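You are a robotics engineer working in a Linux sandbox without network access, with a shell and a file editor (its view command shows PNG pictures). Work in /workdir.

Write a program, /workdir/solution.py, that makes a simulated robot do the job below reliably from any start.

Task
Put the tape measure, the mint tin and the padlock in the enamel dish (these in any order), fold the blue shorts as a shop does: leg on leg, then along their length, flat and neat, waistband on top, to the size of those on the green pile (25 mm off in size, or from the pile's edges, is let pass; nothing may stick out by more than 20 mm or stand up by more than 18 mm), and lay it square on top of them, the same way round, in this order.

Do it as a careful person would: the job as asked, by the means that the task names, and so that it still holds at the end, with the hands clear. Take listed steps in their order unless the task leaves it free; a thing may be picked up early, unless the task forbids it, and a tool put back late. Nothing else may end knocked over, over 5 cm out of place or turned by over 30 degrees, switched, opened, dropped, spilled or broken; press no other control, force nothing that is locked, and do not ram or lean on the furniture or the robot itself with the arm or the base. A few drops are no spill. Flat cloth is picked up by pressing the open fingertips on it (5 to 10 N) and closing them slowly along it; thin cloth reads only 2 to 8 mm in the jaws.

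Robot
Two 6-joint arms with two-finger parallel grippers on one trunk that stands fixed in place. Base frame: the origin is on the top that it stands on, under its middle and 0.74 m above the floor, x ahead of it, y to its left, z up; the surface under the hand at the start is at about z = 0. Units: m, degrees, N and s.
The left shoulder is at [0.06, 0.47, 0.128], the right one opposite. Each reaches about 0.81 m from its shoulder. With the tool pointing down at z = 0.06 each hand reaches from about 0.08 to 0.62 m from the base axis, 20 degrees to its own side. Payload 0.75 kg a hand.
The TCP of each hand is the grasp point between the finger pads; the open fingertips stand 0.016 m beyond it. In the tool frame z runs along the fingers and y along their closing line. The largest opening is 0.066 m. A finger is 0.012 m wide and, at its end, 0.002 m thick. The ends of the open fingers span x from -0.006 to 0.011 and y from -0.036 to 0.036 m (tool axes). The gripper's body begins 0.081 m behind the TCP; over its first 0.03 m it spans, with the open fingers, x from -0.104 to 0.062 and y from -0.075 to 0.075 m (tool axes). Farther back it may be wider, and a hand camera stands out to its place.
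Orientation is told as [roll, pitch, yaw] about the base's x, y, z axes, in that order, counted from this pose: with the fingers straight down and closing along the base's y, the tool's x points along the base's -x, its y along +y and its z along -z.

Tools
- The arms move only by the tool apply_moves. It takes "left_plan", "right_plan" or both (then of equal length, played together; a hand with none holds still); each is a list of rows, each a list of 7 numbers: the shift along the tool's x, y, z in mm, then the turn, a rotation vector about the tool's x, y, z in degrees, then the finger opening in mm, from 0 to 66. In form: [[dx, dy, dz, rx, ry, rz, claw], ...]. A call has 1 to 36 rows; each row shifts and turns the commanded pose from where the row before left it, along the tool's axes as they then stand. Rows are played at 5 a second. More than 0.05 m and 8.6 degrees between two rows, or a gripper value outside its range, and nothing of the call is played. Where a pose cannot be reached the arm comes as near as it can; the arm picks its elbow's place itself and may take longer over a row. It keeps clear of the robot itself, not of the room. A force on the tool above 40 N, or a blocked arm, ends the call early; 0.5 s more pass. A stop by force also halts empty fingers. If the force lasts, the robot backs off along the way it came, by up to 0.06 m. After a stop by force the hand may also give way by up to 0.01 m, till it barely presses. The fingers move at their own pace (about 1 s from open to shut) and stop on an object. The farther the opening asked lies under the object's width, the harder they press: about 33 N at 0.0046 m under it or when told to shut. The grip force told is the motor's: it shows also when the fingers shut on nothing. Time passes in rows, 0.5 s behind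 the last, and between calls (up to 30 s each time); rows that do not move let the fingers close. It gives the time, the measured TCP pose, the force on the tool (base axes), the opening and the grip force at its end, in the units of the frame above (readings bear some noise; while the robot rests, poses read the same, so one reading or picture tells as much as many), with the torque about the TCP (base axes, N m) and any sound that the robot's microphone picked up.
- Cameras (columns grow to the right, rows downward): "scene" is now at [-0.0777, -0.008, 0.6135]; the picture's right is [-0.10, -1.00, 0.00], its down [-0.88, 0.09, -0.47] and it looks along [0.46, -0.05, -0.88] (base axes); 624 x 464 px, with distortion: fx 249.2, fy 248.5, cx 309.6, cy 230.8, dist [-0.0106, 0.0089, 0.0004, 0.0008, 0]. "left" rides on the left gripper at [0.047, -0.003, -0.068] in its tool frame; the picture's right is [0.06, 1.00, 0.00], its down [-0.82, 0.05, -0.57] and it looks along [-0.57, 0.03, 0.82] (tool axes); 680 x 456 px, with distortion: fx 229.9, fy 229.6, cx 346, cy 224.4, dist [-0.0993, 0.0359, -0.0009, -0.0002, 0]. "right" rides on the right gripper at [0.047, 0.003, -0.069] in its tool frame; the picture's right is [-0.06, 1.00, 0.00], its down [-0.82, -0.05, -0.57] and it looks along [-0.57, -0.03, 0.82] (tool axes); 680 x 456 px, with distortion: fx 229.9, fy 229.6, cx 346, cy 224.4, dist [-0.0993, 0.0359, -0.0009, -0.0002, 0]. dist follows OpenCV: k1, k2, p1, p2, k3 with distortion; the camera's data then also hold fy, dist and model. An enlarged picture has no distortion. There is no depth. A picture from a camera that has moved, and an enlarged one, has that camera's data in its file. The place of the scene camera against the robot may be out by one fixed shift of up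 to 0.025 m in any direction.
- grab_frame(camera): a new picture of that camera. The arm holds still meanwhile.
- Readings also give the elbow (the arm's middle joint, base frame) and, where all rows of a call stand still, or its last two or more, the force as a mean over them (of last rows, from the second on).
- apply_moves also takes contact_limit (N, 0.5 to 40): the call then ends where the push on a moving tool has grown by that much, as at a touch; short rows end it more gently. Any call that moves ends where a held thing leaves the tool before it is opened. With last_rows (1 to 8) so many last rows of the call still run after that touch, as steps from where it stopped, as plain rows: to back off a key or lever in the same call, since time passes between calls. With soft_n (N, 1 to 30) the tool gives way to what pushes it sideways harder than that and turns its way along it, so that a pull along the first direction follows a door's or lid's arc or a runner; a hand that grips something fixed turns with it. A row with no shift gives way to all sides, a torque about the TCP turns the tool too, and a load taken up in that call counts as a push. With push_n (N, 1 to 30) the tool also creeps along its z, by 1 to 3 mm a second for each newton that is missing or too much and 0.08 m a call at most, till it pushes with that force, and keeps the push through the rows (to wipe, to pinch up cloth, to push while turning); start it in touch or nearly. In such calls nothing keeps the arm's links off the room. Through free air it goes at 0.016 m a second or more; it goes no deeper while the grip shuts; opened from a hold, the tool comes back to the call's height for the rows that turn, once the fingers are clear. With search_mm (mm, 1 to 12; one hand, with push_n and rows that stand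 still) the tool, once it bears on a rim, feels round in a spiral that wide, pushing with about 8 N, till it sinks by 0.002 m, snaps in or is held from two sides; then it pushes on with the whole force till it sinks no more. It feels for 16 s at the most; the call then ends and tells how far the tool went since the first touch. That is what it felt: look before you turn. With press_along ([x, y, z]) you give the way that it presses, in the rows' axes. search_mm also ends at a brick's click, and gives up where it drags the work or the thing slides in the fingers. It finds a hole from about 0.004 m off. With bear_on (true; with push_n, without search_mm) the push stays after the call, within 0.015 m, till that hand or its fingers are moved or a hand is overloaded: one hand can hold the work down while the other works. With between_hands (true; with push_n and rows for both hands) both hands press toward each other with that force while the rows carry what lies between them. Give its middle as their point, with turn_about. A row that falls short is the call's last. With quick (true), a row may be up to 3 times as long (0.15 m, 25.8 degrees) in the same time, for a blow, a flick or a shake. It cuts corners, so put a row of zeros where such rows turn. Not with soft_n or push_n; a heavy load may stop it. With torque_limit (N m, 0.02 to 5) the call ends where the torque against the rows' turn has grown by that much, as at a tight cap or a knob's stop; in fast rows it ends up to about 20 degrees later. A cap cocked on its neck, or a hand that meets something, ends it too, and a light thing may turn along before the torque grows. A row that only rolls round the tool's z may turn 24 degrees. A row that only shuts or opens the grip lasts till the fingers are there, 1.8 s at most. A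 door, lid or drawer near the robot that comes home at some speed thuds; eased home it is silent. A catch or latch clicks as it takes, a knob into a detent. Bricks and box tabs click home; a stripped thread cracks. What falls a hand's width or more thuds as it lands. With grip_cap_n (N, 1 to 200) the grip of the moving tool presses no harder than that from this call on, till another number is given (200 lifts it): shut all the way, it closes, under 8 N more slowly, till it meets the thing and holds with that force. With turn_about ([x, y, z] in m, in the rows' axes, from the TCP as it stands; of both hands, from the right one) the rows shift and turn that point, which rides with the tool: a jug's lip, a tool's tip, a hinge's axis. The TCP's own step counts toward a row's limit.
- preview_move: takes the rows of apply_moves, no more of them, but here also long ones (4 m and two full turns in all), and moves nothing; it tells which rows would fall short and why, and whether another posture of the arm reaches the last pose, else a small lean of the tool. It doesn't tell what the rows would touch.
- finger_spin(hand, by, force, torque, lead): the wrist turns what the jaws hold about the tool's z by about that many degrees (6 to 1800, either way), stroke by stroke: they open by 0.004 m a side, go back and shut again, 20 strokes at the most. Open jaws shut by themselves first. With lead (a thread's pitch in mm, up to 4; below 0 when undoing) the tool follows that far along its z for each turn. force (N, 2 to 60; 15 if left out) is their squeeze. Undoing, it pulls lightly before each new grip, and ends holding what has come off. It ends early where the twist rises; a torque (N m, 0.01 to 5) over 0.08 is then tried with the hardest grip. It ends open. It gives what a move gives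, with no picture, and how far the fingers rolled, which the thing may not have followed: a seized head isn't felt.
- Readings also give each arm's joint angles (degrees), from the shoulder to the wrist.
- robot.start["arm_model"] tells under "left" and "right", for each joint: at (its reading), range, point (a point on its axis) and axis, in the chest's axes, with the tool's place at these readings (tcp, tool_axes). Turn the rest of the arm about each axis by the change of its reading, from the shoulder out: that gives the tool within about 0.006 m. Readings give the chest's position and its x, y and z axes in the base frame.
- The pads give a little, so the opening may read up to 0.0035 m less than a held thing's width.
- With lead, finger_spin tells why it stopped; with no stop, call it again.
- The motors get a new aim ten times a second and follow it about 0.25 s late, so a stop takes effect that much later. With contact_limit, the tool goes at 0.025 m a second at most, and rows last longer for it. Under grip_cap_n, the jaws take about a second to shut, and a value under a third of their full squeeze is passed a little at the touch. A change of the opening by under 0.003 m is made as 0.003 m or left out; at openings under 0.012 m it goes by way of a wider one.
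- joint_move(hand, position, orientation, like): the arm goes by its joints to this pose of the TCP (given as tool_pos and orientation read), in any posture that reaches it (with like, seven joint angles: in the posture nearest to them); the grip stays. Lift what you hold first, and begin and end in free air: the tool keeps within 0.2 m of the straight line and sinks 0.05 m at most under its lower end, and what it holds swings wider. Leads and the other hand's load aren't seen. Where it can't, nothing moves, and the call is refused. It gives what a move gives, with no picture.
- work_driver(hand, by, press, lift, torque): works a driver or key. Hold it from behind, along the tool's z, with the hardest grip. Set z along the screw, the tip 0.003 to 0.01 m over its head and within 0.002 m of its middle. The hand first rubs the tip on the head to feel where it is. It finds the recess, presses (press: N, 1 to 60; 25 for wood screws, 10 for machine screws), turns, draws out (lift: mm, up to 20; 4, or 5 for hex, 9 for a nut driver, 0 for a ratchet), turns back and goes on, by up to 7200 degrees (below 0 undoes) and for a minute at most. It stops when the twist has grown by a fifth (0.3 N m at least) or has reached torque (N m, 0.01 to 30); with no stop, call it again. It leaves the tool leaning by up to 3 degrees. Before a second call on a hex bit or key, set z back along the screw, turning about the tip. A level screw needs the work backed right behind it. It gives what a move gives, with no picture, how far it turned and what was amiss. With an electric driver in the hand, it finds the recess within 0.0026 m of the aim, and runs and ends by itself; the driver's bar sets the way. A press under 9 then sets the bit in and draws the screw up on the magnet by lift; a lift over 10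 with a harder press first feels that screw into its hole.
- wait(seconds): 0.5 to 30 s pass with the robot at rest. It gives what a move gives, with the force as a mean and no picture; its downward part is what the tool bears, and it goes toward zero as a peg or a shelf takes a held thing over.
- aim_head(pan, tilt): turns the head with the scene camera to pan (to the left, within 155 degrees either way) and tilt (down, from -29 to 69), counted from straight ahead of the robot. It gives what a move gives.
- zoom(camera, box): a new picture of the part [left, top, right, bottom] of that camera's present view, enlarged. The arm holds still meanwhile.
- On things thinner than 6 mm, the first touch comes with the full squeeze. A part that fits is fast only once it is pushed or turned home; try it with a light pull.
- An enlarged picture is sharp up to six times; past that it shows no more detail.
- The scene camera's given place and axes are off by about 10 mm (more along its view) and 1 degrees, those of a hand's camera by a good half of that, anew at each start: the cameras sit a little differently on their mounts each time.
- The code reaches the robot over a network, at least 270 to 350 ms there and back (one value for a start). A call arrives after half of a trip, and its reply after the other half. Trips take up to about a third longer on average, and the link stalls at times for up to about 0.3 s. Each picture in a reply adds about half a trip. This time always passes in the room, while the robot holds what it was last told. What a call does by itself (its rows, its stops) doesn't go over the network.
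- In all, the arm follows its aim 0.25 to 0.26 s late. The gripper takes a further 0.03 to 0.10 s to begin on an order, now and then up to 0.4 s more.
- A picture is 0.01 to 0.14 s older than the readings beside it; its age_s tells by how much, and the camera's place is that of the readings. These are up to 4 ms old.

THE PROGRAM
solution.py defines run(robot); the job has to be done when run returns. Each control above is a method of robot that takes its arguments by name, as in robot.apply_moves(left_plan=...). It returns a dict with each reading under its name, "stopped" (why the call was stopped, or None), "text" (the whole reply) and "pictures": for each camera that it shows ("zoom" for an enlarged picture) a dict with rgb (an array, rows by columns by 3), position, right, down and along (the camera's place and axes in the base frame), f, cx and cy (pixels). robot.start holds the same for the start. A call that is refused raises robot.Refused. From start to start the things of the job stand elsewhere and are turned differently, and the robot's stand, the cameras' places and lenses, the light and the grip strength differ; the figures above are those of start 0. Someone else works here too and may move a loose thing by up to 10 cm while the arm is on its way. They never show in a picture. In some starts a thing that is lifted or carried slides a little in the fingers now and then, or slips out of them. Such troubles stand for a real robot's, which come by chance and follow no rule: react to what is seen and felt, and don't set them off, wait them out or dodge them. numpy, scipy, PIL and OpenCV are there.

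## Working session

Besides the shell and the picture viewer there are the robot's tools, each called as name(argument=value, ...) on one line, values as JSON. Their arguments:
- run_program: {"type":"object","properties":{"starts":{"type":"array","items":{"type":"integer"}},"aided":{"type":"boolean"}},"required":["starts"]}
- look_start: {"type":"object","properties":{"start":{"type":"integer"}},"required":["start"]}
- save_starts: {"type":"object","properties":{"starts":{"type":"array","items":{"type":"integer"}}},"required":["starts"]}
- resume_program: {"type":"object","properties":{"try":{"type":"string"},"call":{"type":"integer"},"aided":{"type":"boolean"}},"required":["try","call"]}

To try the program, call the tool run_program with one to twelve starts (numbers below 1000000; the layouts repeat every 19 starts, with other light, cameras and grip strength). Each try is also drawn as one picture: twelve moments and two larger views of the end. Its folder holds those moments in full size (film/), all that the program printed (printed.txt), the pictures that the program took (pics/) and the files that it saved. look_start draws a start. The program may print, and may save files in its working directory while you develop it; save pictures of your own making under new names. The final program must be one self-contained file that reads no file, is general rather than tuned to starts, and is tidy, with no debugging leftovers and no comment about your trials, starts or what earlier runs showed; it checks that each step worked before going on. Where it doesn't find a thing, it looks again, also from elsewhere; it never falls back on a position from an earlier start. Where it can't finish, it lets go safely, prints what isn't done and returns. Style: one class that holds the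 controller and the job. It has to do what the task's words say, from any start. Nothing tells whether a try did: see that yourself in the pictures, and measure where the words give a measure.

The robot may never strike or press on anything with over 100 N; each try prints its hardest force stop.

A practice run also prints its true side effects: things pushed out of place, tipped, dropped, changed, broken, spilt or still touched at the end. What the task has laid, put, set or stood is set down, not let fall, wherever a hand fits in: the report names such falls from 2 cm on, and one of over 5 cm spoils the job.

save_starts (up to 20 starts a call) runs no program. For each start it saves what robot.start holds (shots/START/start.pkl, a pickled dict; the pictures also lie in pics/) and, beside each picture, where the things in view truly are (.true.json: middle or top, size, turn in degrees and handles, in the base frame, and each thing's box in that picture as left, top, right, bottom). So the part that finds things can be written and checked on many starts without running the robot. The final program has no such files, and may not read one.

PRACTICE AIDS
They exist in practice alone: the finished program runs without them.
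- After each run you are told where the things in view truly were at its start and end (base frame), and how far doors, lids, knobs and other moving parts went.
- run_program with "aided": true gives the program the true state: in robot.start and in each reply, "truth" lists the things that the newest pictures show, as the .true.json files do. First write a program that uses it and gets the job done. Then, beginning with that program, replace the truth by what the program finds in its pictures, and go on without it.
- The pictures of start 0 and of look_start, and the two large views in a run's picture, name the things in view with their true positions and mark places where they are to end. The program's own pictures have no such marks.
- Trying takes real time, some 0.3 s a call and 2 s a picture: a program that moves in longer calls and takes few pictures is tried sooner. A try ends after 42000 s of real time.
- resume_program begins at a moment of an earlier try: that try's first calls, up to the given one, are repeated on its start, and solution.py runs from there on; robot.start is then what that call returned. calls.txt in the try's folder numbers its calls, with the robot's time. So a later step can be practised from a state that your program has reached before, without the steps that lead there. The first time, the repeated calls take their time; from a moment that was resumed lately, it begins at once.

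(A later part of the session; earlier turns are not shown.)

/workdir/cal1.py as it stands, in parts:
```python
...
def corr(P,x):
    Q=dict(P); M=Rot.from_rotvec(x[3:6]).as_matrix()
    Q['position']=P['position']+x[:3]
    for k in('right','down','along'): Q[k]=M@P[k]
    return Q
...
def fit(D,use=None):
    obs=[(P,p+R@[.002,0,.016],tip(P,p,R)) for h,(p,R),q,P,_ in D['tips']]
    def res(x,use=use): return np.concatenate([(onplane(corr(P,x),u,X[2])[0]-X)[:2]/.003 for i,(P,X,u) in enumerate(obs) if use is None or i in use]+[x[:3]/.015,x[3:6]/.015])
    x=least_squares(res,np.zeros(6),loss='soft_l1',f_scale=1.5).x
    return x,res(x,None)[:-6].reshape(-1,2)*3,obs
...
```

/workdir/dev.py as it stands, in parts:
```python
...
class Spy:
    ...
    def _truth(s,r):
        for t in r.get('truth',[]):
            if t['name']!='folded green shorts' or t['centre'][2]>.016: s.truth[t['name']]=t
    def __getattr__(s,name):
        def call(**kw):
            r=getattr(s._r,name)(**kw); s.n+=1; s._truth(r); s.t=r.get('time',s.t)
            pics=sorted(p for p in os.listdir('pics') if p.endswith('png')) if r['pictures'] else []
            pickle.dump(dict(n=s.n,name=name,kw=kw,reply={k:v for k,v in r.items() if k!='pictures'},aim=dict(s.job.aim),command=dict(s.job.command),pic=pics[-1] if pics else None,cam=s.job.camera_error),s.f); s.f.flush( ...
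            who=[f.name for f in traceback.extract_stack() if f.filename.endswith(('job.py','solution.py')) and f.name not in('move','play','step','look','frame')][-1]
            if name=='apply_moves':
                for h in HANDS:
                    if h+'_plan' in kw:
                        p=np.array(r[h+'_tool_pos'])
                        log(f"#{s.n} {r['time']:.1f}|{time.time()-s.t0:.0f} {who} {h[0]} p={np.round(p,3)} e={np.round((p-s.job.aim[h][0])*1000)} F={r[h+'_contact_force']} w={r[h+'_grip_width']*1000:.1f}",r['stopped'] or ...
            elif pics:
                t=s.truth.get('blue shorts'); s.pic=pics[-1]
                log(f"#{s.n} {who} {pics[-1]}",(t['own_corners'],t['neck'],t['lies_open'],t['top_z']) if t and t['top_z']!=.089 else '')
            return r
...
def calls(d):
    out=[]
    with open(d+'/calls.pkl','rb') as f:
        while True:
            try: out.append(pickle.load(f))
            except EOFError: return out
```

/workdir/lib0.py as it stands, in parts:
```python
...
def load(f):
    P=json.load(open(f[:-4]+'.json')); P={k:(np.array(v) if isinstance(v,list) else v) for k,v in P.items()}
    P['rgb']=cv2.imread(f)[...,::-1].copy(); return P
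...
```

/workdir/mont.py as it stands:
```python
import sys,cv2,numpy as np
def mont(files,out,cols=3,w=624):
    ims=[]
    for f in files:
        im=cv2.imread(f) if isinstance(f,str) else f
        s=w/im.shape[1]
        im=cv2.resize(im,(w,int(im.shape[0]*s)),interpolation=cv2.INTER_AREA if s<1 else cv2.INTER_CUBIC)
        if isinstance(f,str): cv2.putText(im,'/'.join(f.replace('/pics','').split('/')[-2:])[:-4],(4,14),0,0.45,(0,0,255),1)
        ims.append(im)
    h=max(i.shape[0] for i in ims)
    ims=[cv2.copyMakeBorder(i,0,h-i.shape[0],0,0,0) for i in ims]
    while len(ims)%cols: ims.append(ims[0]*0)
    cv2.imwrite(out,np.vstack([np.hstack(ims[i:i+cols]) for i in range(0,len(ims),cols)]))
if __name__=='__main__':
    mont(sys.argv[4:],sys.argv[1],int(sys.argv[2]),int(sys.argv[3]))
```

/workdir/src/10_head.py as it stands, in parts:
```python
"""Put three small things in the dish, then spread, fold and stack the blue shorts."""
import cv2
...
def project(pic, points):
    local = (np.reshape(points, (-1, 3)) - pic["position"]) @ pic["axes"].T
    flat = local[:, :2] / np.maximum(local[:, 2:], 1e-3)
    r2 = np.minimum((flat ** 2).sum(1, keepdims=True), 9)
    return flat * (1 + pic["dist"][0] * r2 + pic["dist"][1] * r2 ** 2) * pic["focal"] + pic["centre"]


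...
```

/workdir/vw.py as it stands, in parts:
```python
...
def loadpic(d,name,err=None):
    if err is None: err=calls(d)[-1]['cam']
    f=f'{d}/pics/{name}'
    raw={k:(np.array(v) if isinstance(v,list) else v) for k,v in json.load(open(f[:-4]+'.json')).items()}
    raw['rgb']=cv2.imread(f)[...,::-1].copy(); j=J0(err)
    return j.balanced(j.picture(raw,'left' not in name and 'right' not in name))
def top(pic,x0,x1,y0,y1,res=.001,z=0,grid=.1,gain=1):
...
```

View /workdir/v/a.png

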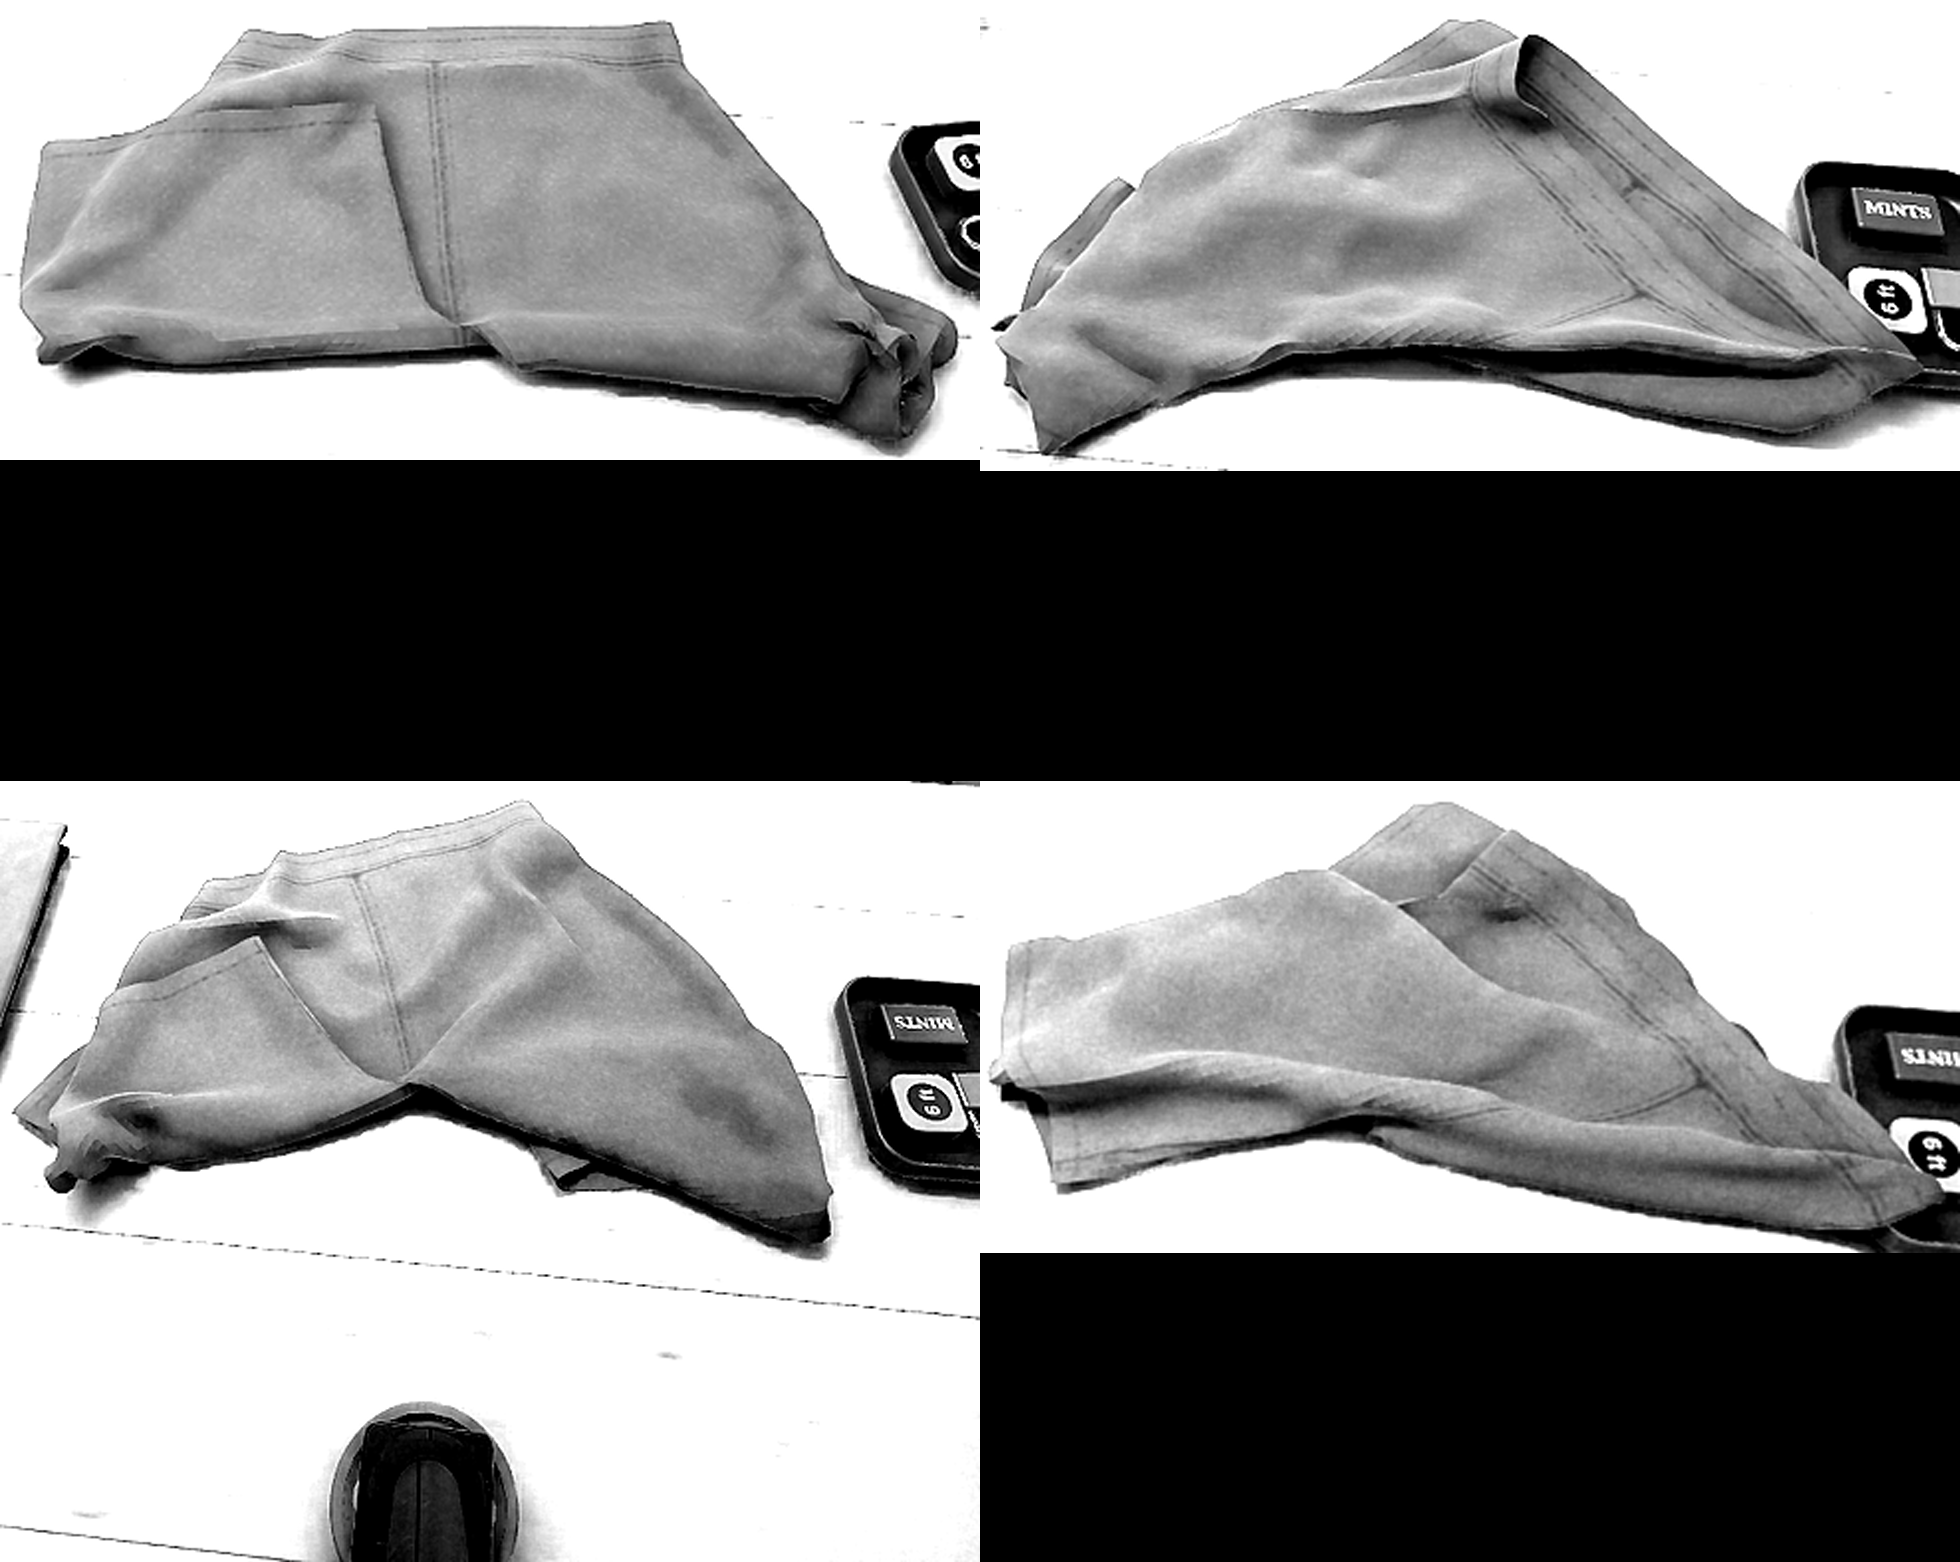

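```bash
cd /workdir && python3 - <<'E'
from vw import *
from mont import mont
import pickle,lib0
ims=[]
for s in [9,11]:
    d=f'runs/007_start{s}'; c=calls(d)[-1]
    ims.append(top(loadpic(d,c['pic']),.1,.66,-.38,.42,z=.006,gain=1.3))
ims.append(top(loadpic('runs/005_start0','038_zoom.png',np.zeros(6)),.15,.65,.1,.82,z=.03,gain=1.2,res=.0009))
mont(ims[:2],'v/a.png',2,800)
D=pickle.load(open('runs/005_start0/cal.pkl','rb')); print(type(D['obj']), [ (o[0] if isinstance(o,(tuple,list)) else o) for o in D['obj']].__repr__()[:300])
L={}
for s in range(19):
    T=sum([json.load(open(f))['things'] for f in glob.glob(f'shots/{s}/pics/*.true.json')],[])
    g=([t for t in T if 'green' in t['name'] and t['centre'][2]>.016]+[None])[0]; e=[t for t in T if 'enamel' in t['name']][0]; b=[t for t in T if 'blue' in t['name']][0]
    print(s,g and (g['centre'][:2],g['yaw']),e['centre'][:2],e['yaw'],b['centre'][:2])
E
```

```text
<class 'dict'> ['tape measure', 'mint tin', 'padlock', 'enamel dish', 'heap', 'pile', 'lb', 'rb']
0 ([0.416, 0.495], 107.0) [0.31, -0.36] 90.0 [0.348, 0.095]
1 ([0.35, 0.453], 108.0) [0.327, -0.295] -171.0 [0.358, 0.049]
2 ([0.366, 0.449], 101.0) [0.26, -0.31] 90.0 [0.354, 0.136]
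3 None [0.26, -0.31] 90.0 [0.367, 0.13]
4 ([0.396, 0.553], 77.0) [0.31, -0.31] 90.0 [0.412, 0.06]
5 ([0.335, 0.604], 98.0) [0.26, -0.31] 90.0 [0.337, 0.089]
6 ([0.372, 0.485], 97.0) [0.31, -0.36] 90.0 [0.378, 0.015]
7 ([0.347, 0.385], 97.0) [0.38, -0.334] -29.0 [0.337, 0.067]
8 None [0.26, -0.31] 90.0 [0.299, 0.111]
9 None [0.361, -0.381] 11.0 [0.312, 0.116]
10 None [0.392, -0.389] 81.0 [0.404, 0.053]
11 ([0.355, 0.506], 93.0) [0.31, -0.36] 90.0 [0.385, 0.028]
12 ([0.34, 0.474], 110.0) [0.334, -0.347] -180.0 [0.279, 0.11]
13 ([0.335, 0.487], 108.0) [0.26, -0.36] 90.0 [0.337, 0.065]
14 ([0.36, 0.544], 92.0) [0.26, -0.31] 90.0 [0.225, 0.079]
15 None [0.31, -0.31] 90.0 [0.324, 0.136]
16 None [0.26, -0.31] 90.0 [0.282, 0.111]
17 None [0.31, -0.36] 90.0 [0.386, 0.064]
18 ([0.328, 0.453], 103.0) [0.31, -0.36] 90.0 [0.289, 0.009]
```

View /workdir/v/a.png

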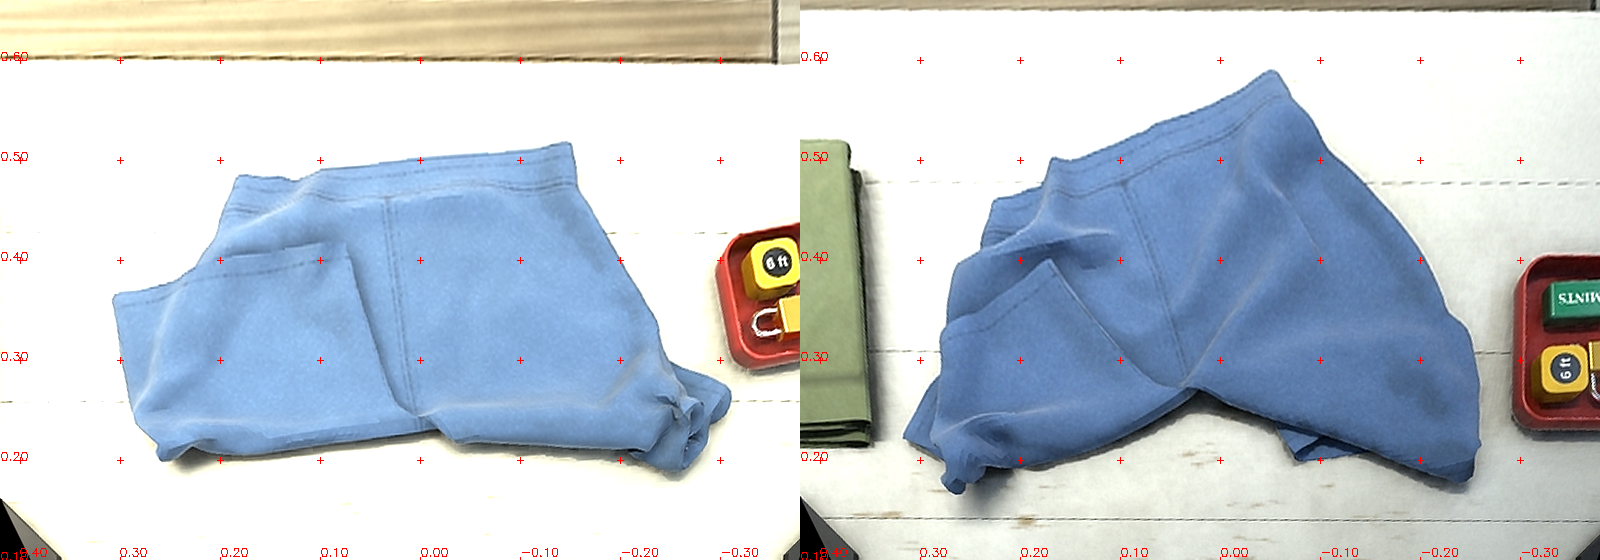

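```bash
cd /workdir && python3 - <<'E'
from vw import *
from mont import mont
import pickle,lib0,cal1
E
sed -n 1,60p cal1.py
```

```text
from lib0 import *
import glob
from scipy.optimize import least_squares
def tip(P,p,R):
    g=cv2.GaussianBlur(P['rgb'],(0,0),1).astype(float); v=g.max(2); white=np.percentile(v,85)
    m=((v<.42*white)&(v-g.min(2)<.1*white)).astype(np.uint8)
    m=cv2.morphologyEx(m,cv2.MORPH_OPEN,np.ones((4,4)))
    n,l,st,_=cv2.connectedComponentsWithStats(m); k=1+np.argmax(st[1:,4])
    u=project(P,[p,p+.016*R[:,2]]); d=unit(u[1]-u[0])
    px=np.argwhere(l==k)[:,::-1].astype(float)
    sc=P['f']/np.linalg.norm(p-P['position'])
    px=px[np.linalg.norm(px-u[1],axis=1)<.07*sc]
    s=px@d; return px[s>s.max()-.0015*sc].mean(0)
def corr(P,x):
    Q=dict(P); M=Rot.from_rotvec(x[3:6]).as_matrix()
    Q['position']=P['position']+x[:3]
    for k in('right','down','along'): Q[k]=M@P[k]
    return Q
def hull_px(P,name):
    hsv=cv2.cvtColor(cv2.GaussianBlur(P['rgb'],(0,0),1),cv2.COLOR_RGB2HSV).astype(int); H,S,V=hsv[...,0],hsv[...,1],hsv[...,2]
    m={'mint tin':(H>60)&(H<95)&(S>70),'enamel dish':((H<8)|(H>170))&(S>110)}[name].astype(np.uint8)
    cs,_=cv2.findContours(m,0,1); c=max(cs,key=cv2.contourArea); return cv2.convexHull(c)[:,0].astype(float)
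def boxpts(t):
    s=np.array(t['size'])/2; M=Rot.from_euler('z',t['yaw'],degrees=True).as_matrix()
    return np.array([t['centre']+M@(s*[a,b,c]) for a in(-1,1) for b in(-1,1) for c in(-1,1)])
def cen(X):
    m=cv2.moments(cv2.convexHull((X[:,:2]*1000).astype(np.float32))); return np.array([m['m10'],m['m01']])/m['m00']
def fit(D,use=None):
    obs=[(P,p+R@[.002,0,.016],tip(P,p,R)) for h,(p,R),q,P,_ in D['tips']]
    def res(x,use=use): return np.concatenate([(onplane(corr(P,x),u,X[2])[0]-X)[:2]/.003 for i,(P,X,u) in enumerate(obs) if use is None or i in use]+[x[:3]/.015,x[3:6]/.015])
    x=least_squares(res,np.zeros(6),loss='soft_l1',f_scale=1.5).x
    return x,res(x,None)[:-6].reshape(-1,2)*3,obs
if __name__=='__main__':
    ims=[]
    for f in sorted(glob.glob('runs/005*/cal.pkl')):
        D=pickle.load(open(f,'rb')); x,r,obs=fit(D)
        print(f[9:16],np.round(x[:3]*1000),np.round(np.degrees(x[3:]),1),'L',' '.join('%d,%d'%tuple(np.round(a)) for a in r[0::2]),' R',' '.join('%d,%d'%tuple(np.round(a)) for a in r[1::2]),end=' | ')
        for n in('mint tin','enamel dish'):
            P=corr(D['obj'][n],x); t=D['truth'][n]
            print(np.round(cen(onplane(P,hull_px(P,n),t['centre'][2]))-np.array(t['centre'][:2])*1000),end='')
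        print()
        row=[]
        for P,X,u in obs:
            im=cv2.getRectSubPix(P['rgb'][...,::-1].copy(),(90,90),tuple(u)); cv2.circle(im,(45,45),2,(0,0,255),-1); row.append(im)
        ims.append(np.hstack(row))
    cv2.imwrite('v/a.png',np.vstack(ims))
```

```bash
cd /workdir && python3 - <<'E'
from cal1 import *
from mont import mont
def rtop(P,c,yaw,half,res,z):
    a=np.arange(half,-half,-res); A,B=np.meshgrid(a,a,indexing='ij'); t=np.radians(yaw)
    X=c[0]+A*np.cos(t)-B*np.sin(t); Y=c[1]+A*np.sin(t)+B*np.cos(t)
    u=project(P,np.c_[X.ravel(),Y.ravel(),np.full(X.size,z)]).reshape(*X.shape,2).astype(np.float32)
    im=cv2.remap(P['rgb'][...,::-1].copy(),u[...,0],u[...,1],cv2.INTER_CUBIC)
    im=np.clip(im*1.5,0,255).astype(np.uint8)
    for i in np.arange(-.15,.16,.05):
        for j in np.arange(-.15,.16,.05): cv2.drawMarker(im,(int((half-j)/res),int((half-i)/res)),(0,0,255),0,5)
    return im
ims=[]
for s in (7,6):
    D=pickle.load(open(f'runs/005_start{s}/cal.pkl','rb')); x,_,_=fit(D); t=D['truth']['folded green shorts']; print(t)
    ims.append(rtop(corr(D['obj']['pile'],x),t['centre'],t['yaw']-90,.2,.0006,.032))
s=18
D=pickle.load(open(f'runs/005_start{s}/cal.pkl','rb')); x,_,_=fit(D); t=D['truth']['blue shorts']; P=corr(D['obj']['heap'],x)
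im=rtop(P,t['centre'],0,.16,.00048,.01)
for n,p in zip(['H1','H2','W1','W2','N'],t['own_corners']+[t['neck']]):
    u=(int((.16-p[1]+t['centre'][1])/.00048),int((.16-p[0]+t['centre'][0])/.00048)); cv2.circle(im,u,3,(0,255,255),-1); cv2.putText(im,n,u,0,.6,(0,255,255))
ims.append(im)
mont(ims,'v/a.png',3,666)
E
```

```text
{'name': 'folded green shorts', 'centre': [0.347, 0.385, 0.024], 'size': [0.317, 0.278, 0.016], 'yaw': 97.0, 'tilt': 0, 'foot_top_z': [0.016, 0.032]}
{'name': 'folded green shorts', 'centre': [0.372, 0.485, 0.024], 'size': [0.317, 0.278, 0.016], 'yaw': 97.0, 'tilt': 0, 'foot_top_z': [0.016, 0.032]}
```

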